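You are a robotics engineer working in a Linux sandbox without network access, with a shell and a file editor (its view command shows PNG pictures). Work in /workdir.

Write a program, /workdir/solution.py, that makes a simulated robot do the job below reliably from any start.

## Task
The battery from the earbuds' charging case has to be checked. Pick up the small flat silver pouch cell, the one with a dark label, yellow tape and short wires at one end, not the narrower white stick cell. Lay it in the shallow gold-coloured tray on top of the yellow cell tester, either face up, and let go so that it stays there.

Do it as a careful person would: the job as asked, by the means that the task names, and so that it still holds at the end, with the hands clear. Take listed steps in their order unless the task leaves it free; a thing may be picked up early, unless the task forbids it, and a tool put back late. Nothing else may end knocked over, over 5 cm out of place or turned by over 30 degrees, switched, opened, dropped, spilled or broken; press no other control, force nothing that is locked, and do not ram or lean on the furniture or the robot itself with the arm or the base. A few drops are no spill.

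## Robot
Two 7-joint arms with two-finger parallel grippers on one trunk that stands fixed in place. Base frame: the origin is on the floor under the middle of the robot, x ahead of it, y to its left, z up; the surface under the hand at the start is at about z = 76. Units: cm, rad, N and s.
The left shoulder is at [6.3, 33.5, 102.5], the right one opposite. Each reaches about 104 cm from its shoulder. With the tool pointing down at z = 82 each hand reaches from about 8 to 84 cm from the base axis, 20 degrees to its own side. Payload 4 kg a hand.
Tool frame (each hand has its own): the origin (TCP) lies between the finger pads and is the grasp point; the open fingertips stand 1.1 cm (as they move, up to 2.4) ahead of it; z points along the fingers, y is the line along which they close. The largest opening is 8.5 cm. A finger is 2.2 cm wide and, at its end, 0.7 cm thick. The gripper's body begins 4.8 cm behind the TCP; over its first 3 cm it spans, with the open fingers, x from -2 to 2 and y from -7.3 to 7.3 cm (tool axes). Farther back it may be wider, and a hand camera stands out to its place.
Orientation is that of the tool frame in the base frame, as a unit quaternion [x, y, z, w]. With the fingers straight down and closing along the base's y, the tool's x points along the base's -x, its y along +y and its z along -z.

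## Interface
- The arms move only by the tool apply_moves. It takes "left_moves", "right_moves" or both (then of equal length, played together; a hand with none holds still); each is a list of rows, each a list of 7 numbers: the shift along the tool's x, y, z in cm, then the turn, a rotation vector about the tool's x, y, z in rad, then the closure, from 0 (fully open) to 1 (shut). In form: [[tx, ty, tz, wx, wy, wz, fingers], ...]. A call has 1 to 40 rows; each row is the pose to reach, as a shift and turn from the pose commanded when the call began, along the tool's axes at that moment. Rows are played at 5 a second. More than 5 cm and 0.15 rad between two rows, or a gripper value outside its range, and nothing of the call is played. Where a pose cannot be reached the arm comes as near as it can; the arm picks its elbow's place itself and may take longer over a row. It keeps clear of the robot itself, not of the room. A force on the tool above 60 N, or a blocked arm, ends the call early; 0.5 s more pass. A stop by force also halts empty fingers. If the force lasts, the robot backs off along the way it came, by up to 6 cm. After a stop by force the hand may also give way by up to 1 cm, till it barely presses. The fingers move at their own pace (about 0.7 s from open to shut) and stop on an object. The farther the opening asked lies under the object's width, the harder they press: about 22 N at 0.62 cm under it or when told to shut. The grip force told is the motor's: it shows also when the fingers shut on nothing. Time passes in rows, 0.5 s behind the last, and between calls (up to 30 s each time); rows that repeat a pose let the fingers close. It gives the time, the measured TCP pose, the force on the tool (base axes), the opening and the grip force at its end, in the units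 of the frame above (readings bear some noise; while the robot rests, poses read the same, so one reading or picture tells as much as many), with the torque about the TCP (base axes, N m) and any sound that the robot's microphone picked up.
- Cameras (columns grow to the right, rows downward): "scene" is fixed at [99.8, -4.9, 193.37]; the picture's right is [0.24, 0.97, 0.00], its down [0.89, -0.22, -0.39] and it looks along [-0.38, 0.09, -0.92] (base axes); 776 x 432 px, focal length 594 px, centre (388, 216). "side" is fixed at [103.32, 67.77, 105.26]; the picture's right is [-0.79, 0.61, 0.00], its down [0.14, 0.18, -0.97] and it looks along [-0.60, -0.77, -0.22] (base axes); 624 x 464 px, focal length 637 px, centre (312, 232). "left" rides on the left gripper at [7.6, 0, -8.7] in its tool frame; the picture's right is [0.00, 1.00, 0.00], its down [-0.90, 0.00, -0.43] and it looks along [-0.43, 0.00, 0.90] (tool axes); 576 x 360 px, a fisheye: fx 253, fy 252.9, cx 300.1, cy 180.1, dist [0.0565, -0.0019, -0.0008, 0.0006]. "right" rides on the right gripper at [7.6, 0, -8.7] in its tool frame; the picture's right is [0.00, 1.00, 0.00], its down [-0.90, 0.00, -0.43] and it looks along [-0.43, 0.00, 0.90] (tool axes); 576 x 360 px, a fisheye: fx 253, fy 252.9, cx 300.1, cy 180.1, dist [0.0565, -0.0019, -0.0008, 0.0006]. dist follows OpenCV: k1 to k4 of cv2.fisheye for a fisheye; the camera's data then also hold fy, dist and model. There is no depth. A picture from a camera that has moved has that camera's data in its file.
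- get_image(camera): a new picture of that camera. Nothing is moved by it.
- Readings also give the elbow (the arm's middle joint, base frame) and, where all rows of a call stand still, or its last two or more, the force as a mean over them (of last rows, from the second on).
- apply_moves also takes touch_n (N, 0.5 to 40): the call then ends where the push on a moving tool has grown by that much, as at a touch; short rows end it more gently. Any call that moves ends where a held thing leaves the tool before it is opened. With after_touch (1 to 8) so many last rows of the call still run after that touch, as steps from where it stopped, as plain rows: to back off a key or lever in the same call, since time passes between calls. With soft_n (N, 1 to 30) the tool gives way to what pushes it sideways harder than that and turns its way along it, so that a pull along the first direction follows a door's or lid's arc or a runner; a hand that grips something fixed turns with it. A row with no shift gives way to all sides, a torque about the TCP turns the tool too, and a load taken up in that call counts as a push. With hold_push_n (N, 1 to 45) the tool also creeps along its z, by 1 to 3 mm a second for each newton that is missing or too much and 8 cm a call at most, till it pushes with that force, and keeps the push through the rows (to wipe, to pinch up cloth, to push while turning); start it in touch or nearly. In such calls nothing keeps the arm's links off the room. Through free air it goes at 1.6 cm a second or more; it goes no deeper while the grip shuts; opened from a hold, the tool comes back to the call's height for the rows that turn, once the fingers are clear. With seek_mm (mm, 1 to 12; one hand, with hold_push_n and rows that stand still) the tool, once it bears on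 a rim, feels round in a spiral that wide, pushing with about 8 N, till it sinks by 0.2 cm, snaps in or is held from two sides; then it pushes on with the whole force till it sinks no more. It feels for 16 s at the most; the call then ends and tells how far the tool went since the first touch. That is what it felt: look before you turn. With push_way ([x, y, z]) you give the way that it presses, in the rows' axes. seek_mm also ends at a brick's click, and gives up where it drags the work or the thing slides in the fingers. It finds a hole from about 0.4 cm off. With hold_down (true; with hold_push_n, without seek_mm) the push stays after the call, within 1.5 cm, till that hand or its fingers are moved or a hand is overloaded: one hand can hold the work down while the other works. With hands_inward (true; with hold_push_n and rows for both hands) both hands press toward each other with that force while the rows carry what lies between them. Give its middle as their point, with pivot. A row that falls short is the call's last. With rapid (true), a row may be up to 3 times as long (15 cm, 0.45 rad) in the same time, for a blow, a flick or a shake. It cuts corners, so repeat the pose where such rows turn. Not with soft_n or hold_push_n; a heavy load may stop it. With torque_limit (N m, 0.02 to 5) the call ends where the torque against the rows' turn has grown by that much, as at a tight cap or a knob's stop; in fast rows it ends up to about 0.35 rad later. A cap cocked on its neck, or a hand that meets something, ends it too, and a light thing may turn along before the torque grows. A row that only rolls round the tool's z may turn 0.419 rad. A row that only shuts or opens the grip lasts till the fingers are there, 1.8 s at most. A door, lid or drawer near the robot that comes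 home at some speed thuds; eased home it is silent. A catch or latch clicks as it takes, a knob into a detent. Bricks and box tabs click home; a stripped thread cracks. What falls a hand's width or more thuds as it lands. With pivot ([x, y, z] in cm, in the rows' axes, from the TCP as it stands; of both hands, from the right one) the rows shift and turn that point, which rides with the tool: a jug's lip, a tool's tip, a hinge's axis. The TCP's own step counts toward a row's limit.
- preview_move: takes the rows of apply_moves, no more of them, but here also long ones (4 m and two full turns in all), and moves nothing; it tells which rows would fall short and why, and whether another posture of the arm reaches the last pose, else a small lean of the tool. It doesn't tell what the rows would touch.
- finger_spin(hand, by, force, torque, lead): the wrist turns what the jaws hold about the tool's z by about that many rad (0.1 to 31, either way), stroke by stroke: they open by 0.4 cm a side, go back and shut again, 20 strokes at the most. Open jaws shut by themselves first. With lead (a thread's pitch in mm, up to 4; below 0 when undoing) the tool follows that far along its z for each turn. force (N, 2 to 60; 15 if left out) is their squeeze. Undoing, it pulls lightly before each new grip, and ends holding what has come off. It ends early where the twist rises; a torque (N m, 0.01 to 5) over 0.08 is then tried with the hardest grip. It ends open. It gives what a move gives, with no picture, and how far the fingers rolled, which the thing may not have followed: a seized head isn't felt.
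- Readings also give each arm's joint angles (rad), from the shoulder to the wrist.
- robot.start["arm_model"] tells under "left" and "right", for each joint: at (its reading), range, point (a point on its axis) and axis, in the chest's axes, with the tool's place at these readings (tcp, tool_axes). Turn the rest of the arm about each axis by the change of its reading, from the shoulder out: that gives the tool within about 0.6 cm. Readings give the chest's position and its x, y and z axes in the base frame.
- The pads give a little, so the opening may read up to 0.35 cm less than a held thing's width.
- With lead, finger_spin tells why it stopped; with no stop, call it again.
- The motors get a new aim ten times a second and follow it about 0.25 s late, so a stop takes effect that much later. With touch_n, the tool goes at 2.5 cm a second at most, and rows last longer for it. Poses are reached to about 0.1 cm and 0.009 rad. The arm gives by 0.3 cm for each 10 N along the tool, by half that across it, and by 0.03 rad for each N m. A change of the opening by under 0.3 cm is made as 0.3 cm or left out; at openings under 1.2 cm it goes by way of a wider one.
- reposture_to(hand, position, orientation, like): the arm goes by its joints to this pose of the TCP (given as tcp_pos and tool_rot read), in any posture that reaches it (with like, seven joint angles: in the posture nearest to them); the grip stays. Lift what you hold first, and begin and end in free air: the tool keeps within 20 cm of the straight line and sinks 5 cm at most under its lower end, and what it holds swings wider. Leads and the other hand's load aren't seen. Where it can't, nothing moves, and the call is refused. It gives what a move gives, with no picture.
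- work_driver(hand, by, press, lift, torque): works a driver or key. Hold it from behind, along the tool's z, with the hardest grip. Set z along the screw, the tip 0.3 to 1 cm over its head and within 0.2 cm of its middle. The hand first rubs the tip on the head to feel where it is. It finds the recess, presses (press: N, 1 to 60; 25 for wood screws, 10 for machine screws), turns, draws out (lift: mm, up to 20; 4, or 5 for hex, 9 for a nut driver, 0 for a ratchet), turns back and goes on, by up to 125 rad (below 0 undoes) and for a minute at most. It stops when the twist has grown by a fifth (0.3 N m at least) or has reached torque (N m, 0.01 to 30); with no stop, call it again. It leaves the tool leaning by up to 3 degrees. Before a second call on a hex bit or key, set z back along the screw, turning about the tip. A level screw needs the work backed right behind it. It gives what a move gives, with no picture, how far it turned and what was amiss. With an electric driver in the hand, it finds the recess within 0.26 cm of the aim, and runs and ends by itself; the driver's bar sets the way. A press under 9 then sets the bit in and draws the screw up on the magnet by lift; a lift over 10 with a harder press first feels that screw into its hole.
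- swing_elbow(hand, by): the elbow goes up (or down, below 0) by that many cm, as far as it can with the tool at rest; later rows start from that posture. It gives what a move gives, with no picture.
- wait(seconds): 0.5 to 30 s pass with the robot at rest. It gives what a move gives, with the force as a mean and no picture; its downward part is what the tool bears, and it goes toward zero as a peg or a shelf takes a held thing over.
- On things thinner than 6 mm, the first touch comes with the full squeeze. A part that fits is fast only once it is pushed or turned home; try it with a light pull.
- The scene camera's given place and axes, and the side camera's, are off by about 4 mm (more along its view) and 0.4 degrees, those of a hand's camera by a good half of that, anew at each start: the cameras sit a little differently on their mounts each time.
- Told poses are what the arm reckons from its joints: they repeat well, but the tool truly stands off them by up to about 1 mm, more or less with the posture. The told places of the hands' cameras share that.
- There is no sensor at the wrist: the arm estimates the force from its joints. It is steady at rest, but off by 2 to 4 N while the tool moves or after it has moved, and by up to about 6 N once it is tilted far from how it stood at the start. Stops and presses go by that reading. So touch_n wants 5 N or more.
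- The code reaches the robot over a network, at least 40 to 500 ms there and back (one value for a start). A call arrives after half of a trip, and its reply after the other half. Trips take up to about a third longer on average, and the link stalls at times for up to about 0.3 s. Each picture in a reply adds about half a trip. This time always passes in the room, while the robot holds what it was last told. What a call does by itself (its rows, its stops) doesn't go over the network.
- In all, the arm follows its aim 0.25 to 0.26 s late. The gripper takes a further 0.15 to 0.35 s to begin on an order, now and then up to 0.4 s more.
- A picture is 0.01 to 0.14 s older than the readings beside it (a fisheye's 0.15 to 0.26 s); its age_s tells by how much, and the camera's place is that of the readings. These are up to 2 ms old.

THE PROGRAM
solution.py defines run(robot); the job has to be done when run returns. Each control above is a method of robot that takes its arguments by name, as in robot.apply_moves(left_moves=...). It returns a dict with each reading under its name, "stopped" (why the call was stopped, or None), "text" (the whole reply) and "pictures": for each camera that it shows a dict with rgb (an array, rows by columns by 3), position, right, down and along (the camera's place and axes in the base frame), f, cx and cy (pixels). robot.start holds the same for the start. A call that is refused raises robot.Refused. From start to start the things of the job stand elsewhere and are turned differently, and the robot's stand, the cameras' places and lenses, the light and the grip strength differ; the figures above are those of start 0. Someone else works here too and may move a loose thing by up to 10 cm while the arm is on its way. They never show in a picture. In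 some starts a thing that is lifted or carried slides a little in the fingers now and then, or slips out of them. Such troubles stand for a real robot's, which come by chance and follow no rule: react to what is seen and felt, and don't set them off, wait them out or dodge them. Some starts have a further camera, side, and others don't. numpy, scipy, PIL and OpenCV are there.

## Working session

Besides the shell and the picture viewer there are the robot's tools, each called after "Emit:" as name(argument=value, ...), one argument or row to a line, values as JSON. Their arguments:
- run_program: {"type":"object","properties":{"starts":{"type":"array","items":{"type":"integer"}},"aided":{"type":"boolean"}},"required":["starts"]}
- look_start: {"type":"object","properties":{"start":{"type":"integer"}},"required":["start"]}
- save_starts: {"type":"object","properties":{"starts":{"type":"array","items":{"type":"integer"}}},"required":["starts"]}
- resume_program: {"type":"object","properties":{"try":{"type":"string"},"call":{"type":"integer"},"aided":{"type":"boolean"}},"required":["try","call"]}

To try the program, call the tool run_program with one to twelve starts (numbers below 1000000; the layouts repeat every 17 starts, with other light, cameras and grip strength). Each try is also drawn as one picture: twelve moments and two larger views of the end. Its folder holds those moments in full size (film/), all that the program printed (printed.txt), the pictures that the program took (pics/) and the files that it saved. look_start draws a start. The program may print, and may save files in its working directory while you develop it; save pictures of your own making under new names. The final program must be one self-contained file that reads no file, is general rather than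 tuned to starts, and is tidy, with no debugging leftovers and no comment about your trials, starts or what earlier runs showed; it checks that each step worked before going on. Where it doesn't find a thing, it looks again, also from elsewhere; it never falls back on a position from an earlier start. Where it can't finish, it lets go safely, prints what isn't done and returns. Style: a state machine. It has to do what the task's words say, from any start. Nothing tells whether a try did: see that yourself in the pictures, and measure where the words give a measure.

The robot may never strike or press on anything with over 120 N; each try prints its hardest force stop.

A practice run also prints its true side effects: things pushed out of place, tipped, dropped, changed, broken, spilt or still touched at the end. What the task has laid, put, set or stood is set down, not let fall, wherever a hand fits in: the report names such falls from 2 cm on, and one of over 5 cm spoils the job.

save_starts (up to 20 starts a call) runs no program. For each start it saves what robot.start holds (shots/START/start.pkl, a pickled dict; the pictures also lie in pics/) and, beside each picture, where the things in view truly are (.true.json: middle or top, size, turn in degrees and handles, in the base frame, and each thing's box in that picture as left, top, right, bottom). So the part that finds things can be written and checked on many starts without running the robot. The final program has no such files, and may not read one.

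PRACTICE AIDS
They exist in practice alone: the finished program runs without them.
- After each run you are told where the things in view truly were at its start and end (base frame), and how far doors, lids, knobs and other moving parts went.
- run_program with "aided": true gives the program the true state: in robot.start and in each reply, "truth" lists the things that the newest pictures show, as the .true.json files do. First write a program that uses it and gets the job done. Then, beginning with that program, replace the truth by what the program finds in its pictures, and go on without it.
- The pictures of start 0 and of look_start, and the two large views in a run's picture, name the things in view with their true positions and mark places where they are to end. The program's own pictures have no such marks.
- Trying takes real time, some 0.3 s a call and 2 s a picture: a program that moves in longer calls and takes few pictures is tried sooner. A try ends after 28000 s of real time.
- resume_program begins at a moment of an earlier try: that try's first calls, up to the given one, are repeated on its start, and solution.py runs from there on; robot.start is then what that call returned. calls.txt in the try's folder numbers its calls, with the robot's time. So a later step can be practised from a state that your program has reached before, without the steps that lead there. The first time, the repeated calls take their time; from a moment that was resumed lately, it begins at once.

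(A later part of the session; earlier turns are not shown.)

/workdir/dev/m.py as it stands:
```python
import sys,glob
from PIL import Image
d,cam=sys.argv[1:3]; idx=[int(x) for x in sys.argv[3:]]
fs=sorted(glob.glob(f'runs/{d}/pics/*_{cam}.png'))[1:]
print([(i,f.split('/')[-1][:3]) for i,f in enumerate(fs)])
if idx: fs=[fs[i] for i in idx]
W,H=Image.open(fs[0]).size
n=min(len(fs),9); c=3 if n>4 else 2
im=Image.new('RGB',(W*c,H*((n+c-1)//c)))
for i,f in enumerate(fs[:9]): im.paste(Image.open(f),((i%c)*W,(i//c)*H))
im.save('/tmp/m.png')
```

Emit:
run_program(
  starts=[112,113,114,115,116,5117,5218,5319,5420,5521,5622,5723],
)

```text
start 112: the program ran to its end; ended at 54 s after 35 calls; force stops 0; side effects: none; picture: runs/027_start112/film.png
truly, at the start (base frame, cm): pouch cell middle [67.7, 20.0, 76.4], turned -92.0 degrees; cell tester tray top [76.5, -13.0, 80.7], turned -90.0 degrees; silicone ear tip middle [68.0, -21.0, 76.3], turned -98.0 degrees; charging circuit board middle [69.5, -30.5, 76.2], turned -104.0 degrees; cell test button middle [73.0, -15.9, 78.4], slid to -0.0 (shut 0.0, open 0.2); charging circuit board middle [76.0, -31.5, 76.2], turned -82.0 degrees; cell tester middle [76.5, -13.0, 78.6], turned -90.0 degrees; blue charging case lid middle [66.4, 29.3, 77.4], turned to -0.0 degrees (shut 0.0, open 105.0); earbud charging case middle [68.8, 29.4, 77.4], turned 93.0 degrees; alcohol dispenser middle [84.5, -25.0, 79.9], turned -90.0 degrees; cleaning brush middle [66.0, 3.1, 76.7], turned -88.0 degrees; precision screwdriver middle [69.6, 1.9, 76.4], turned 76.0 degrees; tweezer leaf middle [72.8, 27.7, 76.5], turned to 3.0 degrees (shut 0.0, open 3.0); tweezers middle [72.0, 27.5, 76.2], turned -152.0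 degrees; soldering iron middle [78.4, -45.0, 79.4], turned -180.0 degrees; steel prying pick middle [74.5, 23.2, 76.3], turned 1.0 degrees
truly, at the end (base frame, cm): pouch cell middle [76.9, -13.3, 81.0], turned -33.0 degrees; cell tester tray top [76.5, -13.0, 80.7], turned -90.0 degrees; cleaning brush middle [66.0, 3.1, 76.7], turned -88.0 degrees; precision screwdriver middle [69.6, 1.9, 76.4], turned 76.0 degrees; metal spudger middle [72.2, 1.5, 76.2], turned -102.0 degrees; cell tester middle [76.5, -13.0, 78.6], turned -90.0 degrees; white earbud middle [78.2, 8.6, 76.7], turned 162.0 degrees; silicone ear tip middle [68.0, -21.0, 76.3], turned -98.0 degrees; silicone ear tip middle [77.6, 10.1, 76.5], turned 162.0 degrees; cleaning cloth middle [81.9, 0.4, 77.2], its own corners [[78.3, 7.0, 76.3], [77.8, 6.4, 76.9], [76.1, 5.9, 77.2], [78.3, 7.0, 78.0]], 28% lying open; pliers handle middle [76.5, 15.6, 76.5], turned to -0.0 degrees (shut 0.0, open 25.0); nipper pliers middle [80.7, 15.8, 76.8], turned -101.0 degrees; precision screwdriver middle [80.7, 12.5, 76.4], turned -171.0 degrees; white charging case lid middle [92.4, -8.4, 86.3], turned to -0.0 degrees (shut 0.0, open 105.0); steel prying pick middle [74.5, 23.2, 76.3], turned 1.0 degrees; cotton wad middle [87.6, 19.5, 85.4]
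truly, parts that move: cell test button slides from 0 (shut) to 2 (open) mm: -0 at the start, -0 to -0 on the way, -0 at the end; blue charging case lid turns from 0 (shut) to 105 (open) degrees: -0 at the start, -0 to -0 on the way, -0 at the end; tweezer leaf turns from 0 (shut) to 3 (open) degrees: 3 at the start, 3 to 3 on the way, 3 at the end; pliers handle turns from 0 (shut) to 25 (open) degrees: -0 at the start, -0 to -0 on the way, -0 at the end; white charging case lid turns from 0 (shut) to 105 (open) degrees: -0 at the start, -0 to -0 on the way, -0 at the end
Done: the pouch cell lies in the tester's tray.

start 113: the program ran to its end; ended at 50 s after 35 calls; force stops 0; side effects: none; picture: runs/027_start113/film.png
truly, at the start (base frame, cm): pouch cell middle [67.5, 23.8, 76.4], turned -95.0 degrees; cell tester tray top [76.5, -8.0, 80.7], turned -90.0 degrees; silicone ear tip middle [68.0, -16.0, 76.3], turned -98.0 degrees; charging circuit board middle [69.5, -25.5, 76.2], turned -104.0 degrees; cell test button middle [73.0, -10.9, 78.4], slid to -0.0 (shut 0.0, open 0.2); blue charging case lid middle [66.4, 34.3, 77.4], turned to -0.0 degrees (shut 0.0, open 105.0); cell tester middle [76.5, -8.0, 78.6], turned -90.0 degrees; earbud charging case middle [68.8, 34.4, 77.4], turned 93.0 degrees; charging circuit board middle [76.0, -26.5, 76.2], turned -82.0 degrees; cleaning brush middle [66.0, 8.1, 76.7], turned -88.0 degrees; tweezer leaf middle [72.8, 32.7, 76.5], turned to 3.0 degrees (shut 0.0, open 3.0); tweezers middle [72.0, 32.5, 76.2], turned -152.0 degrees; precision screwdriver middle [69.6, 6.9, 76.4], turned 76.0 degrees; steel prying pick middle [74.5, 28.2, 76.3], turned 1.0 degrees; torn rubber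 mat middle [74.8, 29.7, 76.1], turned -90.0 degrees; alcohol dispenser middle [84.5, -20.0, 79.9], turned -90.0 degrees
truly, at the end (base frame, cm): pouch cell middle [77.1, -8.3, 81.0], turned -31.0 degrees; cell tester tray top [76.5, -8.0, 80.7], turned -90.0 degrees; cleaning brush middle [66.0, 8.1, 76.7], turned -88.0 degrees; precision screwdriver middle [69.6, 6.9, 76.4], turned 76.0 degrees; metal spudger middle [72.2, 6.5, 76.2], turned -102.0 degrees; cell tester middle [76.5, -8.0, 78.6], turned -90.0 degrees; silicone ear tip middle [68.0, -16.0, 76.3], turned -98.0 degrees; white earbud middle [78.2, 13.6, 76.7], turned 162.0 degrees; silicone ear tip middle [77.6, 15.1, 76.5], turned 162.0 degrees; cleaning cloth middle [81.9, 5.4, 77.2], its own corners [[78.3, 12.0, 76.3], [77.8, 11.4, 76.9], [76.1, 10.9, 77.2], [78.3, 12.0, 78.0]], 28% lying open; pliers handle middle [76.5, 20.6, 76.5], turned to -0.0 degrees (shut 0.0, open 25.0); nipper pliers middle [80.7, 20.8, 76.8], turned -101.0 degrees; precision screwdriver middle [80.7, 17.5, 76.4], turned -171.0 degrees; white charging case lid middle [92.4, -3.4, 86.3], turned to -0.0 degrees (shut 0.0, open 105.0); steel prying pick middle [74.5, 28.2, 76.3], turned 1.0 degrees; charging circuit board middle [69.5, -25.5, 76.2], turned -104.0 degrees
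truly, parts that move: cell test button slides from 0 (shut) to 2 (open) mm: -0 at the start, -0 to -0 on the way, -0 at the end; blue charging case lid turns from 0 (shut) to 105 (open) degrees: -0 at the start, -0 to -0 on the way, -0 at the end; tweezer leaf turns from 0 (shut) to 3 (open) degrees: 3 at the start, 3 to 3 on the way, 3 at the end; pliers handle turns from 0 (shut) to 25 (open) degrees: -0 at the start, -0 to -0 on the way, -0 at the end; white charging case lid turns from 0 (shut) to 105 (open) degrees: -0 at the start, -0 to -0 on the way, -0 at the end
Done: the pouch cell lies in the tester's tray.

start 114: the program ran to its end; ended at 62 s after 36 calls; force stops 0; side effects: none; picture: runs/027_start114/film.png
truly, at the start (base frame, cm): pouch cell middle [65.3, 18.0, 76.4], turned 101.0 degrees; cell tester tray top [71.5, -13.0, 80.7], turned -90.0 degrees; blue charging case lid middle [61.4, 29.3, 77.4], turned to -0.0 degrees (shut 0.0, open 105.0); earbud charging case middle [63.8, 29.4, 77.4], turned 93.0 degrees; silicone ear tip middle [63.0, -21.0, 76.3], turned -98.0 degrees; tweezer leaf middle [67.8, 27.7, 76.5], turned to 3.0 degrees (shut 0.0, open 3.0); tweezers middle [67.0, 27.5, 76.2], turned -152.0 degrees; cell test button middle [68.0, -15.9, 78.4], slid to -0.0 (shut 0.0, open 0.2); steel prying pick middle [69.5, 23.2, 76.3], turned 1.0 degrees; torn rubber mat middle [69.8, 24.7, 76.1], turned -90.0 degrees; charging circuit board middle [64.5, -30.5, 76.2], turned -104.0 degrees; rubber band middle [63.9, 47.0, 76.4]; earbud circuit board middle [74.1, 29.6, 77.3], turned 75.0 degrees; opened earbud middle [73.6, 30.2, 76.7], turned 75.0 degrees; rubber band middle [63.2, 48.5, 76.3];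 cell tester middle [71.5, -13.0, 78.6], turned -90.0 degrees
truly, at the end (base frame, cm): pouch cell middle [71.5, -13.0, 81.0], turned 145.0 degrees; cell tester tray top [71.5, -13.0, 80.7], turned -90.0 degrees; cleaning brush middle [61.0, 3.1, 76.7], turned -88.0 degrees; precision screwdriver middle [64.6, 1.9, 76.4], turned 76.0 degrees; metal spudger middle [67.2, 1.4, 76.2], turned -102.0 degrees; cell tester middle [71.5, -13.0, 78.6], turned -90.0 degrees; white earbud middle [73.2, 8.6, 76.7], turned 162.0 degrees; silicone ear tip middle [72.6, 10.1, 76.5], turned 162.0 degrees; cleaning cloth middle [76.9, 0.4, 77.2], its own corners [[73.3, 6.9, 76.3], [72.8, 6.4, 76.9], [71.1, 5.9, 77.2], [73.3, 7.0, 78.0]], 28% lying open; silicone ear tip middle [63.0, -21.0, 76.3], turned -98.0 degrees; pliers handle middle [71.5, 15.6, 76.5], turned to -0.0 degrees (shut 0.0, open 25.0); nipper pliers middle [75.7, 15.8, 76.8], turned -101.0 degrees; precision screwdriver middle [75.7, 12.5, 76.4], turned -171.0 degrees; charging circuit board middle [64.5, -30.5, 76.2], turned -104.0 degrees; white charging case lid middle [87.4, -8.4, 86.3], turned to -0.0 degrees (shut 0.0, open 105.0); steel prying pick middle [69.5, 23.2, 76.3], turned 1.0 degrees
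truly, parts that move: blue charging case lid turns from 0 (shut) to 105 (open) degrees: -0 at the start, -0 to -0 on the way, -0 at the end; tweezer leaf turns from 0 (shut) to 3 (open) degrees: 3 at the start, 3 to 3 on the way, 3 at the end; cell test button slides from 0 (shut) to 2 (open) mm: -0 at the start, -0 to -0 on the way, -0 at the end; pliers handle turns from 0 (shut) to 25 (open) degrees: -0 at the start, -0 to -0 on the way, -0 at the end; white charging case lid turns from 0 (shut) to 105 (open) degrees: -0 at the start, -0 to -0 on the way, -0 at the end; soldering heat dial turns from 0 (shut) to 270 (open) degrees: 0 at the start, 0 to 0 on the way, 0 at the end
Done: the pouch cell lies in the tester's tray.

start 115: the program ran to its end; ended at 52 s after 35 calls; force stops 0; side effects: none; picture: runs/027_start115/film.png
truly, at the start (base frame, cm): pouch cell middle [63.1, 24.6, 76.4], turned -9.0 degrees; cell tester tray top [71.5, -8.0, 80.7], turned -90.0 degrees; blue charging case lid middle [61.4, 34.3, 77.4], turned to -0.0 degrees (shut 0.0, open 105.0); earbud charging case middle [63.8, 34.4, 77.4], turned 93.0 degrees; silicone ear tip middle [63.0, -16.0, 76.3], turned -98.0 degrees; tweezer leaf middle [67.8, 32.7, 76.5], turned to 3.0 degrees (shut 0.0, open 3.0); tweezers middle [67.0, 32.5, 76.2], turned -152.0 degrees; cell test button middle [68.0, -10.9, 78.4], slid to -0.0 (shut 0.0, open 0.2); steel prying pick middle [69.5, 28.2, 76.3], turned 1.0 degrees; torn rubber mat middle [69.8, 29.7, 76.1], turned -90.0 degrees; earbud circuit board middle [74.1, 34.6, 77.3], turned 75.0 degrees; opened earbud middle [73.6, 35.2, 76.7], turned 75.0 degrees; rubber band middle [63.9, 52.0, 76.4]; cell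 tester middle [71.5, -8.0, 78.6], turned -90.0 degrees; charging circuit board middle [64.5, -25.5, 76.2], turned -104.0 degrees; earbud stem cover middle [81.7, 38.8, 85.1], turned 48.0 degrees
truly, at the end (base frame, cm): pouch cell middle [71.6, -8.0, 81.0], turned -32.0 degrees; cell tester tray top [71.5, -8.0, 80.7], turned -90.0 degrees; cleaning brush middle [61.0, 8.1, 76.7], turned -88.0 degrees; precision screwdriver middle [64.6, 6.9, 76.4], turned 76.0 degrees; metal spudger middle [67.2, 6.4, 76.2], turned -102.0 degrees; cell tester middle [71.5, -8.0, 78.6], turned -90.0 degrees; white earbud middle [73.2, 13.6, 76.7], turned 162.0 degrees; silicone ear tip middle [63.0, -16.0, 76.3], turned -98.0 degrees; silicone ear tip middle [72.6, 15.1, 76.5], turned 162.0 degrees; cleaning cloth middle [76.9, 5.4, 77.2], its own corners [[73.3, 11.9, 76.3], [72.8, 11.4, 76.9], [71.1, 10.9, 77.2], [73.3, 12.0, 78.0]], 28% lying open; pliers handle middle [71.5, 20.6, 76.5], turned to -0.0 degrees (shut 0.0, open 25.0); nipper pliers middle [75.7, 20.8, 76.8], turned -101.0 degrees; precision screwdriver middle [75.7, 17.5, 76.4], turned -171.0 degrees; charging circuit board middle [64.5, -25.5, 76.2], turned -104.0 degrees; white charging case lid middle [87.4, -3.4, 86.3], turned to -0.0 degrees (shut 0.0, open 105.0); steel prying pick middle [69.5, 28.2, 76.3], turned 1.0 degrees
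truly, parts that move: blue charging case lid turns from 0 (shut) to 105 (open) degrees: -0 at the start, -0 to -0 on the way, -0 at the end; tweezer leaf turns from 0 (shut) to 3 (open) degrees: 3 at the start, 3 to 3 on the way, 3 at the end; cell test button slides from 0 (shut) to 2 (open) mm: -0 at the start, -0 to -0 on the way, -0 at the end; pliers handle turns from 0 (shut) to 25 (open) degrees: -0 at the start, -0 to -0 on the way, -0 at the end; white charging case lid turns from 0 (shut) to 105 (open) degrees: -0 at the start, -0 to -0 on the way, -0 at the end
Done: the pouch cell lies in the tester's tray.

start 116: the program ran to its end; ended at 53 s after 35 calls; force stops 0; side effects: none; picture: runs/027_start116/film.png
truly, at the start (base frame, cm): pouch cell middle [72.5, 20.2, 76.4], turned 105.0 degrees; cell tester tray top [76.5, -13.0, 80.7], turned -90.0 degrees; silicone ear tip middle [68.0, -21.0, 76.3], turned -98.0 degrees; cell test button middle [73.0, -15.9, 78.4], slid to -0.0 (shut 0.0, open 0.2); cleaning brush middle [66.0, 3.1, 76.7], turned -88.0 degrees; blue charging case lid middle [66.4, 29.3, 77.4], turned to -0.0 degrees (shut 0.0, open 105.0); precision screwdriver middle [69.6, 1.9, 76.4], turned 76.0 degrees; cell tester middle [76.5, -13.0, 78.6], turned -90.0 degrees; earbud charging case middle [68.8, 29.4, 77.4], turned 93.0 degrees; charging circuit board middle [69.5, -30.5, 76.2], turned -104.0 degrees; metal spudger middle [72.2, 1.4, 76.2], turned -102.0 degrees; tweezer leaf middle [72.8, 27.7, 76.5], turned to 3.0 degrees (shut 0.0, open 3.0); tweezers middle [72.0, 27.5, 76.2], turned -152.0 degrees; steel prying pick middle [74.5, 23.2, 76.3], turned 1.0 degrees; torn rubber mat middle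 [74.8, 24.7, 76.1], turned -90.0 degrees; charging circuit board middle [76.0, -31.5, 76.2], turned -82.0 degrees
truly, at the end (base frame, cm): pouch cell middle [76.4, -12.8, 81.0], turned 147.0 degrees; cell tester tray top [76.5, -13.0, 80.7], turned -90.0 degrees; cleaning brush middle [66.0, 3.1, 76.7], turned -88.0 degrees; precision screwdriver middle [69.6, 1.9, 76.4], turned 76.0 degrees; metal spudger middle [72.2, 1.4, 76.2], turned -102.0 degrees; cell tester middle [76.5, -13.0, 78.6], turned -90.0 degrees; white earbud middle [78.2, 8.6, 76.7], turned 162.0 degrees; silicone ear tip middle [68.0, -21.0, 76.3], turned -98.0 degrees; silicone ear tip middle [77.6, 10.1, 76.5], turned 162.0 degrees; cleaning cloth middle [81.9, 0.4, 77.2], its own corners [[78.3, 6.9, 76.3], [77.8, 6.4, 76.9], [76.1, 5.9, 77.2], [78.3, 7.0, 78.0]], 28% lying open; pliers handle middle [76.5, 15.6, 76.5], turned to -0.0 degrees (shut 0.0, open 25.0); nipper pliers middle [80.7, 15.8, 76.8], turned -101.0 degrees; precision screwdriver middle [80.7, 12.5, 76.4], turned -171.0 degrees; white charging case lid middle [92.4, -8.4, 86.3], turned to -0.0 degrees (shut 0.0, open 105.0); steel prying pick middle [74.5, 23.2, 76.3], turned 1.0 degrees; cotton wad middle [87.6, 19.5, 85.4]
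truly, parts that move: cell test button slides from 0 (shut) to 2 (open) mm: -0 at the start, -0 to -0 on the way, -0 at the end; blue charging case lid turns from 0 (shut) to 105 (open) degrees: -0 at the start, -0 to -0 on the way, -0 at the end; tweezer leaf turns from 0 (shut) to 3 (open) degrees: 3 at the start, 3 to 3 on the way, 3 at the end; pliers handle turns from 0 (shut) to 25 (open) degrees: -0 at the start, -0 to -0 on the way, -0 at the end; white charging case lid turns from 0 (shut) to 105 (open) degrees: -0 at the start, -0 to -0 on the way, -0 at the end; soldering heat dial turns from 0 (shut) to 270 (open) degrees: 0 at the start, 0 to 0 on the way, 0 at the end
Done: the pouch cell lies in the tester's tray.

start 5117: the program ran to its end; ended at 60 s after 35 calls; force stops 0; side effects: none; picture: runs/027_start5117/film.png
truly, at the start (base frame, cm): pouch cell middle [64.5, 26.2, 76.4], turned 180.0 degrees; cell tester tray top [71.5, -8.0, 80.7], turned -90.0 degrees; silicone ear tip middle [63.0, -16.0, 76.3], turned -98.0 degrees; cell test button middle [68.0, -10.9, 78.4], slid to -0.0 (shut 0.0, open 0.2); cell tester middle [71.5, -8.0, 78.6], turned -90.0 degrees; charging circuit board middle [64.5, -25.5, 76.2], turned -104.0 degrees; blue charging case lid middle [61.4, 34.3, 77.4], turned to -0.0 degrees (shut 0.0, open 105.0); cleaning brush middle [61.0, 8.1, 76.7], turned -88.0 degrees; precision screwdriver middle [64.6, 6.9, 76.4], turned 76.0 degrees; earbud charging case middle [63.8, 34.4, 77.4], turned 93.0 degrees; charging circuit board middle [71.0, -26.5, 76.2], turned -82.0 degrees; metal spudger middle [67.2, 6.4, 76.2], turned -102.0 degrees; alcohol dispenser middle [79.5, -20.0, 79.9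], turned -90.0 degrees; tweezer leaf middle [67.8, 32.7, 76.5], turned to 3.0 degrees (shut 0.0, open 3.0); tweezers middle [67.0, 32.5, 76.2], turned -152.0 degrees; steel prying pick middle [69.5, 28.2, 76.3], turned 1.0 degrees
truly, at the end (base frame, cm): pouch cell middle [71.2, -7.9, 81.0], turned 147.0 degrees; cell tester tray top [71.5, -8.0, 80.7], turned -90.0 degrees; cleaning brush middle [61.0, 8.1, 76.7], turned -88.0 degrees; precision screwdriver middle [64.6, 6.9, 76.4], turned 76.0 degrees; metal spudger middle [67.2, 6.4, 76.2], turned -102.0 degrees; cell test button middle [68.0, -10.9, 78.4], slid to -0.0 (shut 0.0, open 0.2); cell tester middle [71.5, -8.0, 78.6], turned -90.0 degrees; white earbud middle [73.2, 13.6, 76.7], turned 162.0 degrees; silicone ear tip middle [63.0, -16.0, 76.3], turned -98.0 degrees; silicone ear tip middle [72.6, 15.1, 76.5], turned 162.0 degrees; cleaning cloth middle [76.9, 5.4, 77.2], its own corners [[73.3, 11.9, 76.3], [72.8, 11.4, 76.9], [71.1, 10.9, 77.2], [73.3, 12.0, 78.0]], 28% lying open; pliers handle middle [71.5, 20.6, 76.5], turned to -0.0 degrees (shut 0.0, open 25.0); nipper pliers middle [75.7, 20.8, 76.8], turned -101.0 degrees; precision screwdriver middle [75.7, 17.5, 76.4], turned -171.0 degrees; white charging case lid middle [87.4, -3.4, 86.3], turned to -0.0 degrees (shut 0.0, open 105.0); charging circuit board middle [64.5, -25.5, 76.2], turned -104.0 degrees
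truly, parts that move: cell test button slides from 0 (shut) to 2 (open) mm: -0 at the start, -0 to -0 on the way, -0 at the end; blue charging case lid turns from 0 (shut) to 105 (open) degrees: -0 at the start, -0 to -0 on the way, -0 at the end; tweezer leaf turns from 0 (shut) to 3 (open) degrees: 3 at the start, 3 to 3 on the way, 3 at the end; pliers handle turns from 0 (shut) to 25 (open) degrees: -0 at the start, -0 to -0 on the way, -0 at the end; white charging case lid turns from 0 (shut) to 105 (open) degrees: -0 at the start, -0 to -0 on the way, -0 at the end; soldering heat dial turns from 0 (shut) to 270 (open) degrees: 0 at the start, 0 to 0 on the way, 0 at the end
Done: the pouch cell lies in the tester's tray.

start 5218: the program ran to its end; ended at 50 s after 35 calls; force stops 0; side effects: none; picture: runs/027_start5218/film.png
truly, at the start (base frame, cm): pouch cell middle [67.3, 21.2, 76.4], turned -162.0 degrees; cell tester tray top [71.5, -8.0, 80.7], turned -90.0 degrees; silicone ear tip middle [63.0, -16.0, 76.3], turned -98.0 degrees; cell test button middle [68.0, -10.9, 78.4], slid to -0.0 (shut 0.0, open 0.2); charging circuit board middle [64.5, -25.5, 76.2], turned -104.0 degrees; cell tester middle [71.5, -8.0, 78.6], turned -90.0 degrees; charging circuit board middle [71.0, -26.5, 76.2], turned -82.0 degrees; blue charging case lid middle [61.4, 34.3, 77.4], turned to -0.0 degrees (shut 0.0, open 105.0); earbud charging case middle [63.8, 34.4, 77.4], turned 93.0 degrees; alcohol dispenser middle [79.5, -20.0, 79.9], turned -90.0 degrees; precision screwdriver middle [64.6, 6.9, 76.4], turned 76.0 degrees; cleaning brush middle [61.0, 8.1, 76.7], turned -88.0 degrees; tweezer leaf middle [67.8, 32.7, 76.5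], turned to 3.0 degrees (shut 0.0, open 3.0); tweezers middle [67.0, 32.5, 76.2], turned -152.0 degrees; steel prying pick middle [69.5, 28.2, 76.3], turned 1.0 degrees; length of solder wire middle [77.1, -30.1, 76.0], turned -80.0 degrees
truly, at the end (base frame, cm): pouch cell middle [71.3, -7.8, 81.0], turned 148.0 degrees; cell tester tray top [71.5, -8.0, 80.7], turned -90.0 degrees; cleaning brush middle [61.0, 8.1, 76.7], turned -88.0 degrees; precision screwdriver middle [64.6, 6.9, 76.4], turned 76.0 degrees; metal spudger middle [67.2, 6.5, 76.2], turned -102.0 degrees; cell tester middle [71.5, -8.0, 78.6], turned -90.0 degrees; white earbud middle [73.2, 13.6, 76.7], turned 162.0 degrees; silicone ear tip middle [63.0, -16.0, 76.3], turned -98.0 degrees; silicone ear tip middle [72.6, 15.1, 76.5], turned 162.0 degrees; cleaning cloth middle [76.9, 5.4, 77.2], its own corners [[73.3, 12.0, 76.3], [72.8, 11.4, 76.9], [71.1, 10.9, 77.2], [73.3, 12.0, 78.0]], 28% lying open; pliers handle middle [71.5, 20.6, 76.5], turned to -0.0 degrees (shut 0.0, open 25.0); nipper pliers middle [75.7, 20.8, 76.8], turned -101.0 degrees; precision screwdriver middle [75.7, 17.5, 76.4], turned -171.0 degrees; white charging case lid middle [87.4, -3.4, 86.3], turned to -0.0 degrees (shut 0.0, open 105.0); charging circuit board middle [64.5, -25.5, 76.2], turned -104.0 degrees; steel prying pick middle [69.5, 28.2, 76.3], turned 1.0 degrees
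truly, parts that move: cell test button slides from 0 (shut) to 2 (open) mm: -0 at the start, -0 to -0 on the way, -0 at the end; blue charging case lid turns from 0 (shut) to 105 (open) degrees: -0 at the start, -0 to -0 on the way, -0 at the end; tweezer leaf turns from 0 (shut) to 3 (open) degrees: 3 at the start, 3 to 3 on the way, 3 at the end; pliers handle turns from 0 (shut) to 25 (open) degrees: -0 at the start, -0 to -0 on the way, -0 at the end; white charging case lid turns from 0 (shut) to 105 (open) degrees: -0 at the start, -0 to -0 on the way, -0 at the end; soldering heat dial turns from 0 (shut) to 270 (open) degrees: 0 at the start, 0 to 0 on the way, 0 at the end
Done: the pouch cell lies in the tester's tray.

start 5319: the program ran to its end; ended at 89 s after 62 calls; force stops 0; side effects: none; picture: runs/027_start5319/film.png
truly, at the start (base frame, cm): pouch cell middle [69.4, 22.2, 76.4], turned -172.0 degrees; cell tester tray top [76.5, -8.0, 80.7], turned -90.0 degrees; blue charging case lid middle [66.4, 34.3, 77.4], turned to -0.0 degrees (shut 0.0, open 105.0); silicone ear tip middle [68.0, -16.0, 76.3], turned -98.0 degrees; earbud charging case middle [68.8, 34.4, 77.4], turned 93.0 degrees; charging circuit board middle [69.5, -25.5, 76.2], turned -104.0 degrees; cell test button middle [73.0, -10.9, 78.4], slid to -0.0 (shut 0.0, open 0.2); tweezer leaf middle [72.8, 32.7, 76.5], turned to 3.0 degrees (shut 0.0, open 3.0); tweezers middle [72.0, 32.5, 76.2], turned -152.0 degrees; steel prying pick middle [74.5, 28.2, 76.3], turned 1.0 degrees; torn rubber mat middle [74.8, 29.7, 76.1], turned -90.0 degrees; cell tester middle [76.5, -8.0, 78.6], turned -90.0 degrees; charging circuit board middle [76.0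, -26.5, 76.2], turned -82.0 degrees; earbud circuit board middle [79.1, 34.6, 77.3], turned 75.0 degrees; pliers handle middle [76.5, 20.6, 76.5], turned to -0.0 degrees (shut 0.0, open 25.0); opened earbud middle [78.6, 35.2, 76.7], turned 75.0 degrees
truly, at the end (base frame, cm): pouch cell middle [77.1, -9.1, 81.0], turned -26.0 degrees; cell tester tray top [76.5, -8.0, 80.7], turned -90.0 degrees; cleaning brush middle [66.0, 8.1, 76.7], turned -88.0 degrees; precision screwdriver middle [69.4, 6.9, 76.4], turned 72.0 degrees; metal spudger middle [72.1, 6.4, 76.2], turned -102.0 degrees; cell tester middle [76.5, -8.0, 78.6], turned -90.0 degrees; silicone ear tip middle [68.0, -16.0, 76.3], turned -98.0 degrees; white earbud middle [78.2, 13.6, 76.7], turned 162.0 degrees; silicone ear tip middle [77.6, 15.1, 76.5], turned 162.0 degrees; cleaning cloth middle [81.9, 5.4, 77.2], its own corners [[78.3, 11.9, 76.3], [77.8, 11.4, 76.9], [76.1, 10.9, 77.2], [78.3, 12.0, 78.0]], 28% lying open; pliers handle middle [76.5, 20.6, 76.5], turned to -0.0 degrees (shut 0.0, open 25.0); nipper pliers middle [80.7, 20.8, 76.8], turned -101.0 degrees; precision screwdriver middle [80.7, 17.5, 76.4], turned -171.0 degrees; white charging case lid middle [92.4, -3.4, 86.3], turned to -0.0 degrees (shut 0.0, open 105.0); steel prying pick middle [74.5, 28.2, 76.3], turned 1.0 degrees; charging circuit board middle [69.5, -25.5, 76.2], turned -104.0 degrees
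truly, parts that move: blue charging case lid turns from 0 (shut) to 105 (open) degrees: -0 at the start, -0 to -0 on the way, -0 at the end; cell test button slides from 0 (shut) to 2 (open) mm: -0 at the start, -0 to -0 on the way, -0 at the end; tweezer leaf turns from 0 (shut) to 3 (open) degrees: 3 at the start, 3 to 3 on the way, 3 at the end; pliers handle turns from 0 (shut) to 25 (open) degrees: -0 at the start, -0 to -0 on the way, -0 at the end; white charging case lid turns from 0 (shut) to 105 (open) degrees: -0 at the start, -0 to -0 on the way, -0 at the end; soldering heat dial turns from 0 (shut) to 270 (open) degrees: 0 at the start, 0 to 0 on the way, 0 at the end
Setback: the cell slipped out of the fingers
Done: the pouch cell lies in the tester's tray.

start 5420: the program ran to its end; ended at 59 s after 36 calls; force stops 0; side effects: none; picture: runs/027_start5420/film.png
truly, at the start (base frame, cm): pouch cell middle [72.5, 20.2, 76.4], turned 105.0 degrees; cell tester tray top [76.5, -13.0, 80.7], turned -90.0 degrees; silicone ear tip middle [68.0, -21.0, 76.3], turned -98.0 degrees; charging circuit board middle [69.5, -30.5, 76.2], turned -104.0 degrees; cell test button middle [73.0, -15.9, 78.4], slid to -0.0 (shut 0.0, open 0.2); blue charging case lid middle [66.4, 29.3, 77.4], turned to -0.0 degrees (shut 0.0, open 105.0); charging circuit board middle [76.0, -31.5, 76.2], turned -82.0 degrees; cell tester middle [76.5, -13.0, 78.6], turned -90.0 degrees; earbud charging case middle [68.8, 29.4, 77.4], turned 93.0 degrees; tweezer leaf middle [72.8, 27.7, 76.5], turned to 3.0 degrees (shut 0.0, open 3.0); tweezers middle [72.0, 27.5, 76.2], turned -152.0 degrees; alcohol dispenser middle [84.5, -25.0, 79.9],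 turned -90.0 degrees; cleaning brush middle [66.0, 3.1, 76.7], turned -88.0 degrees; precision screwdriver middle [69.6, 1.9, 76.4], turned 76.0 degrees; steel prying pick middle [74.5, 23.2, 76.3], turned 1.0 degrees; torn rubber mat middle [74.8, 24.7, 76.1], turned -90.0 degrees
truly, at the end (base frame, cm): pouch cell middle [76.3, -12.9, 81.0], turned 147.0 degrees; cell tester tray top [76.5, -13.0, 80.7], turned -90.0 degrees; cleaning brush middle [66.0, 3.1, 76.7], turned -88.0 degrees; precision screwdriver middle [69.6, 1.9, 76.4], turned 76.0 degrees; metal spudger middle [72.2, 1.5, 76.2], turned -102.0 degrees; cell tester middle [76.5, -13.0, 78.6], turned -90.0 degrees; white earbud middle [78.2, 8.6, 76.7], turned 162.0 degrees; silicone ear tip middle [68.0, -21.0, 76.3], turned -98.0 degrees; silicone ear tip middle [77.6, 10.1, 76.5], turned 162.0 degrees; cleaning cloth middle [81.9, 0.4, 77.2], its own corners [[78.3, 7.0, 76.3], [77.8, 6.4, 76.9], [76.1, 5.9, 77.2], [78.3, 7.0, 78.0]], 28% lying open; pliers handle middle [76.5, 15.6, 76.5], turned to -0.0 degrees (shut 0.0, open 25.0); nipper pliers middle [80.7, 15.8, 76.8], turned -101.0 degrees; precision screwdriver middle [80.7, 12.5, 76.4], turned -171.0 degrees; white charging case lid middle [92.4, -8.4, 86.3], turned to -0.0 degrees (shut 0.0, open 105.0); steel prying pick middle [74.5, 23.2, 76.3], turned 1.0 degrees; cotton wad middle [87.6, 19.5, 85.4]
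truly, parts that move: cell test button slides from 0 (shut) to 2 (open) mm: -0 at the start, -0 to -0 on the way, -0 at the end; blue charging case lid turns from 0 (shut) to 105 (open) degrees: -0 at the start, -0 to -0 on the way, -0 at the end; tweezer leaf turns from 0 (shut) to 3 (open) degrees: 3 at the start, 3 to 3 on the way, 3 at the end; pliers handle turns from 0 (shut) to 25 (open) degrees: -0 at the start, -0 to -0 on the way, -0 at the end; white charging case lid turns from 0 (shut) to 105 (open) degrees: -0 at the start, -0 to -0 on the way, -0 at the end; soldering heat dial turns from 0 (shut) to 270 (open) degrees: 0 at the start, 0 to 0 on the way, 0 at the end
Done: the pouch cell lies in the tester's tray.

start 5521: the program ran to its end; ended at 52 s after 35 calls; force stops 0; side effects: none; picture: runs/027_start5521/film.png
truly, at the start (base frame, cm): pouch cell middle [63.1, 24.6, 76.4], turned -9.0 degrees; cell tester tray top [71.5, -8.0, 80.7], turned -90.0 degrees; silicone ear tip middle [63.0, -16.0, 76.3], turned -98.0 degrees; blue charging case lid middle [61.4, 34.3, 77.4], turned to -0.0 degrees (shut 0.0, open 105.0); earbud charging case middle [63.8, 34.4, 77.4], turned 93.0 degrees; cell test button middle [68.0, -10.9, 78.4], slid to -0.0 (shut 0.0, open 0.2); charging circuit board middle [64.5, -25.5, 76.2], turned -104.0 degrees; tweezer leaf middle [67.8, 32.7, 76.5], turned to 3.0 degrees (shut 0.0, open 3.0); cell tester middle [71.5, -8.0, 78.6], turned -90.0 degrees; tweezers middle [67.0, 32.5, 76.2], turned -152.0 degrees; rubber band middle [63.9, 52.0, 76.4]; torn rubber mat middle [69.8, 29.7, 76.1], turned -90.0 degrees; steel prying pick middle [69.5, 28.2, 76.3], turned 1.0 degrees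; rubber band middle [63.2, 53.5, 76.3]; earbud circuit board middle [74.1, 34.6, 77.3], turned 75.0 degrees; charging circuit board middle [71.0, -26.5, 76.2], turned -82.0 degrees
truly, at the end (base frame, cm): pouch cell middle [71.8, -8.2, 81.0], turned -31.0 degrees; cell tester tray top [71.5, -8.0, 80.7], turned -90.0 degrees; cleaning brush middle [61.0, 8.1, 76.7], turned -88.0 degrees; precision screwdriver middle [64.6, 6.9, 76.4], turned 76.0 degrees; metal spudger middle [67.2, 6.4, 76.2], turned -102.0 degrees; cell tester middle [71.5, -8.0, 78.6], turned -90.0 degrees; white earbud middle [73.2, 13.6, 76.7], turned 162.0 degrees; silicone ear tip middle [63.0, -16.0, 76.3], turned -98.0 degrees; silicone ear tip middle [72.6, 15.1, 76.5], turned 162.0 degrees; cleaning cloth middle [76.9, 5.4, 77.2], its own corners [[73.3, 11.9, 76.3], [72.8, 11.4, 76.9], [71.1, 10.9, 77.2], [73.3, 12.0, 78.0]], 28% lying open; pliers handle middle [71.5, 20.6, 76.5], turned to -0.0 degrees (shut 0.0, open 25.0); nipper pliers middle [75.7, 20.8, 76.8], turned -101.0 degrees; precision screwdriver middle [75.7, 17.5, 76.4], turned -171.0 degrees; white charging case lid middle [87.4, -3.4, 86.3], turned to -0.0 degrees (shut 0.0, open 105.0); charging circuit board middle [64.5, -25.5, 76.2], turned -104.0 degrees; steel prying pick middle [69.5, 28.2, 76.3], turned 1.0 degrees
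truly, parts that move: blue charging case lid turns from 0 (shut) to 105 (open) degrees: -0 at the start, -0 to -0 on the way, -0 at the end; cell test button slides from 0 (shut) to 2 (open) mm: -0 at the start, -0 to -0 on the way, -0 at the end; tweezer leaf turns from 0 (shut) to 3 (open) degrees: 3 at the start, 3 to 3 on the way, 3 at the end; pliers handle turns from 0 (shut) to 25 (open) degrees: -0 at the start, -0 to -0 on the way, -0 at the end; white charging case lid turns from 0 (shut) to 105 (open) degrees: -0 at the start, -0 to -0 on the way, -0 at the end
Done: the pouch cell lies in the tester's tray.

start 5622: the program ran to its end; ended at 59 s after 35 calls; force stops 0; side effects: none; picture: runs/027_start5622/film.png
truly, at the start (base frame, cm): pouch cell middle [65.3, 18.0, 76.4], turned 101.0 degrees; cell tester tray top [71.5, -13.0, 80.7], turned -90.0 degrees; silicone ear tip middle [63.0, -21.0, 76.3], turned -98.0 degrees; cell test button middle [68.0, -15.9, 78.4], slid to -0.0 (shut 0.0, open 0.2); charging circuit board middle [64.5, -30.5, 76.2], turned -104.0 degrees; blue charging case lid middle [61.4, 29.3, 77.4], turned to -0.0 degrees (shut 0.0, open 105.0); cell tester middle [71.5, -13.0, 78.6], turned -90.0 degrees; earbud charging case middle [63.8, 29.4, 77.4], turned 93.0 degrees; tweezer leaf middle [67.8, 27.7, 76.5], turned to 3.0 degrees (shut 0.0, open 3.0); charging circuit board middle [71.0, -31.5, 76.2], turned -82.0 degrees; tweezers middle [67.0, 27.5, 76.2], turned -152.0 degrees; steel prying pick middle [69.5, 23.2, 76.3], turned 1.0 degrees; cleaning brush middle [61.0, 3.1, 76.7], turned -88.0 degrees; precision screwdriver middle [64.6, 1.9, 76.4], turned 76.0 degrees; torn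 rubber mat middle [69.8, 24.7, 76.1], turned -90.0 degrees; pliers handle middle [71.5, 15.6, 76.5], turned to -0.0 degrees (shut 0.0, open 25.0)
truly, at the end (base frame, cm): pouch cell middle [71.1, -12.9, 81.0], turned 145.0 degrees; cell tester tray top [71.5, -13.0, 80.7], turned -90.0 degrees; cleaning brush middle [61.0, 3.1, 76.7], turned -88.0 degrees; precision screwdriver middle [64.6, 1.9, 76.4], turned 76.0 degrees; metal spudger middle [67.2, 1.5, 76.2], turned -102.0 degrees; cell tester middle [71.5, -13.0, 78.6], turned -90.0 degrees; white earbud middle [73.2, 8.6, 76.7], turned 162.0 degrees; silicone ear tip middle [72.6, 10.1, 76.5], turned 162.0 degrees; cleaning cloth middle [76.9, 0.4, 77.2], its own corners [[73.3, 7.0, 76.3], [72.8, 6.4, 76.9], [71.1, 5.9, 77.2], [73.3, 7.0, 78.0]], 28% lying open; silicone ear tip middle [63.0, -21.0, 76.3], turned -98.0 degrees; pliers handle middle [71.5, 15.6, 76.5], turned to -0.0 degrees (shut 0.0, open 25.0); nipper pliers middle [75.7, 15.8, 76.8], turned -101.0 degrees; precision screwdriver middle [75.7, 12.5, 76.4], turned -171.0 degrees; charging circuit board middle [64.5, -30.5, 76.2], turned -104.0 degrees; white charging case lid middle [87.4, -8.4, 86.3], turned to -0.0 degrees (shut 0.0, open 105.0); steel prying pick middle [69.5, 23.2, 76.3], turned 1.0 degrees
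truly, parts that move: cell test button slides from 0 (shut) to 2 (open) mm: -0 at the start, -0 to -0 on the way, -0 at the end; blue charging case lid turns from 0 (shut) to 105 (open) degrees: -0 at the start, -0 to -0 on the way, -0 at the end; tweezer leaf turns from 0 (shut) to 3 (open) degrees: 3 at the start, 3 to 3 on the way, 3 at the end; pliers handle turns from 0 (shut) to 25 (open) degrees: -0 at the start, -0 to -0 on the way, -0 at the end; white charging case lid turns from 0 (shut) to 105 (open) degrees: -0 at the start, -0 to -0 on the way, -0 at the end; soldering heat dial turns from 0 (shut) to 270 (open) degrees: 0 at the start, 0 to 0 on the way, 0 at the end
Done: the pouch cell lies in the tester's tray.

start 5723: the program ran to its end; ended at 67 s after 35 calls; force stops 0; side effects: none; picture: runs/027_start5723/film.png
truly, at the start (base frame, cm): pouch cell middle [67.5, 23.7, 76.4], turned -95.0 degrees; cell tester tray top [76.5, -8.0, 80.7], turned -90.0 degrees; blue charging case lid middle [66.4, 34.3, 77.4], turned to -0.0 degrees (shut 0.0, open 105.0); earbud charging case middle [68.8, 34.4, 77.4], turned 93.0 degrees; silicone ear tip middle [68.0, -16.0, 76.3], turned -98.0 degrees; cell test button middle [73.0, -10.9, 78.4], slid to -0.0 (shut 0.0, open 0.2); tweezer leaf middle [72.8, 32.7, 76.5], turned to 3.0 degrees (shut 0.0, open 3.0); tweezers middle [72.0, 32.5, 76.2], turned -152.0 degrees; charging circuit board middle [69.5, -25.5, 76.2], turned -104.0 degrees; steel prying pick middle [74.5, 28.2, 76.3], turned 1.0 degrees; torn rubber mat middle [74.8, 29.7, 76.1], turned -90.0 degrees; cell tester middle [76.5, -8.0, 78.6], turned -90.0 degrees; rubber band middle [68.9, 52.0, 76.4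]; rubber band middle [68.2, 53.5, 76.3]; earbud circuit board middle [79.1, 34.6, 77.3], turned 75.0 degrees; opened earbud middle [78.6, 35.2, 76.7], turned 75.0 degrees
truly, at the end (base frame, cm): pouch cell middle [76.8, -8.3, 81.0], turned -31.0 degrees; cell tester tray top [76.5, -8.0, 80.7], turned -90.0 degrees; cleaning brush middle [66.0, 8.1, 76.7], turned -88.0 degrees; precision screwdriver middle [69.6, 6.9, 76.4], turned 76.0 degrees; metal spudger middle [72.2, 6.4, 76.2], turned -102.0 degrees; cell tester middle [76.5, -8.0, 78.6], turned -90.0 degrees; silicone ear tip middle [68.0, -16.0, 76.3], turned -98.0 degrees; white earbud middle [78.2, 13.6, 76.7], turned 162.0 degrees; silicone ear tip middle [77.6, 15.1, 76.5], turned 162.0 degrees; cleaning cloth middle [81.9, 5.4, 77.2], its own corners [[78.3, 11.9, 76.3], [77.8, 11.4, 76.9], [76.1, 10.9, 77.2], [78.3, 12.0, 78.0]], 28% lying open; pliers handle middle [76.5, 20.6, 76.5], turned to -0.0 degrees (shut 0.0, open 25.0); nipper pliers middle [80.7, 20.8, 76.8], turned -101.0 degrees; precision screwdriver middle [80.7, 17.5, 76.4], turned -171.0 degrees; white charging case lid middle [92.4, -3.4, 86.3], turned to -0.0 degrees (shut 0.0, open 105.0); steel prying pick middle [74.5, 28.2, 76.3], turned 1.0 degrees; charging circuit board middle [69.5, -25.5, 76.2], turned -104.0 degrees
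truly, parts that move: blue charging case lid turns from 0 (shut) to 105 (open) degrees: -0 at the start, -0 to -0 on the way, -0 at the end; cell test button slides from 0 (shut) to 2 (open) mm: -0 at the start, -0 to -0 on the way, -0 at the end; tweezer leaf turns from 0 (shut) to 3 (open) degrees: 3 at the start, 3 to 3 on the way, 3 at the end; pliers handle turns from 0 (shut) to 25 (open) degrees: -0 at the start, -0 to -0 on the way, -0 at the end; white charging case lid turns from 0 (shut) to 105 (open) degrees: -0 at the start, -0 to -0 on the way, -0 at the end
Done: the pouch cell lies in the tester's tray.
```

```bash
cd /workdir && python dev/m.py 027_start5319 left 3 4 5 6 7 8 9 10 11 && cp /tmp/m.png /tmp/m5319.png; cat runs/027_start5319/calls.txt | tr '\n' ';'; ls runs/027_start5319/pics/*.png | tr '\n' ' '
```

```text
[(0, '007'), (1, '012'), (2, '014'), (3, '017'), (4, '028'), (5, '031'), (6, '034'), (7, '037'), (8, '039'), (9, '051'), (10, '053'), (11, '062'), (12, '071'), (13, '073')]
1 2.4 s apply_moves;2 4.0 s apply_moves;3 7.4 s apply_moves;4 10.8 s apply_moves;5 11.6 s apply_moves;6 11.7 s get_image;7 12.7 s apply_moves;8 12.7 s get_image;9 15.2 s apply_moves;10 15.3 s get_image;11 17.3 s apply_moves;12 17.4 s get_image;13 20.2 s apply_moves;14 20.3 s get_image;15 23.0 s apply_moves;16 24.6 s apply_moves;17 25.9 s apply_moves;18 26.0 s get_image;19 27.9 s apply_moves;20 29.2 s apply_moves;21 30.4 s apply_moves;22 31.6 s apply_moves;23 31.6 s get_image;24 34.7 s apply_moves;25 34.7 s get_image;26 35.8 s get_image;27 36.1 s get_image;28 38.9 s apply_moves;29 39.0 s get_image;30 43.2 s apply_moves;31 43.3 s get_image;32 46.2 s apply_moves;33 46.2 s get_image;34 49.5 s apply_moves;35 51.0 s apply_moves;36 52.4 s apply_moves;37 52.5 s get_image;38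 55.2 s apply_moves;39 56.6 s apply_moves;40 57.8 s apply_moves;41 58.5 s apply_moves;42 59.5 s apply_moves;43 59.5 s get_image;44 61.0 s apply_moves;45 61.0 s get_image;46 63.4 s apply_moves;47 65.0 s apply_moves;48 66.5 s apply_moves;49 67.7 s apply_moves;50 68.7 s apply_moves;51 70.0 s apply_moves;52 70.0 s get_image;53 73.4 s apply_moves;54 76.6 s apply_moves;55 79.3 s apply_moves;56 80.4 s apply_moves;57 81.5 s apply_moves;58 83.2 s apply_moves;59 83.3 s get_image;60 87.0 s apply_moves;61 87.1 s get_image;62 88.6 s apply_moves;runs/027_start5319/pics/000_left.png runs/027_start5319/pics/000_right.png runs/027_start5319/pics/000_scene.png runs/027_start5319/pics/000_side.png runs/027_start5319/pics/007_left.png runs/027_start5319/pics/010_scene.png runs/027_start5319/pics/012_left.png runs/027_start5319/pics/014_left.png runs/027_start5319/pics/017_left.png runs/027_start5319/pics/022_scene.png runs/027_start5319/pics/028_left.png runs/027_start5319/pics/030_scene.png runs/027_start5319/pics/031_left.png runs/027_start5319/pics/032_side.png runs/027_start5319/pics/034_left.png runs/027_start5319/pics/037_left.png runs/027_start5319/pics/039_left.png runs/027_start5319/pics/044_scene.png runs/027_start5319/pics/051_left.png runs/027_start5319/pics/053_left.png runs/027_start5319/pics/062_left.png runs/027_start5319/pics/071_left.png runs/027_start5319/pics/073_left.png 
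```

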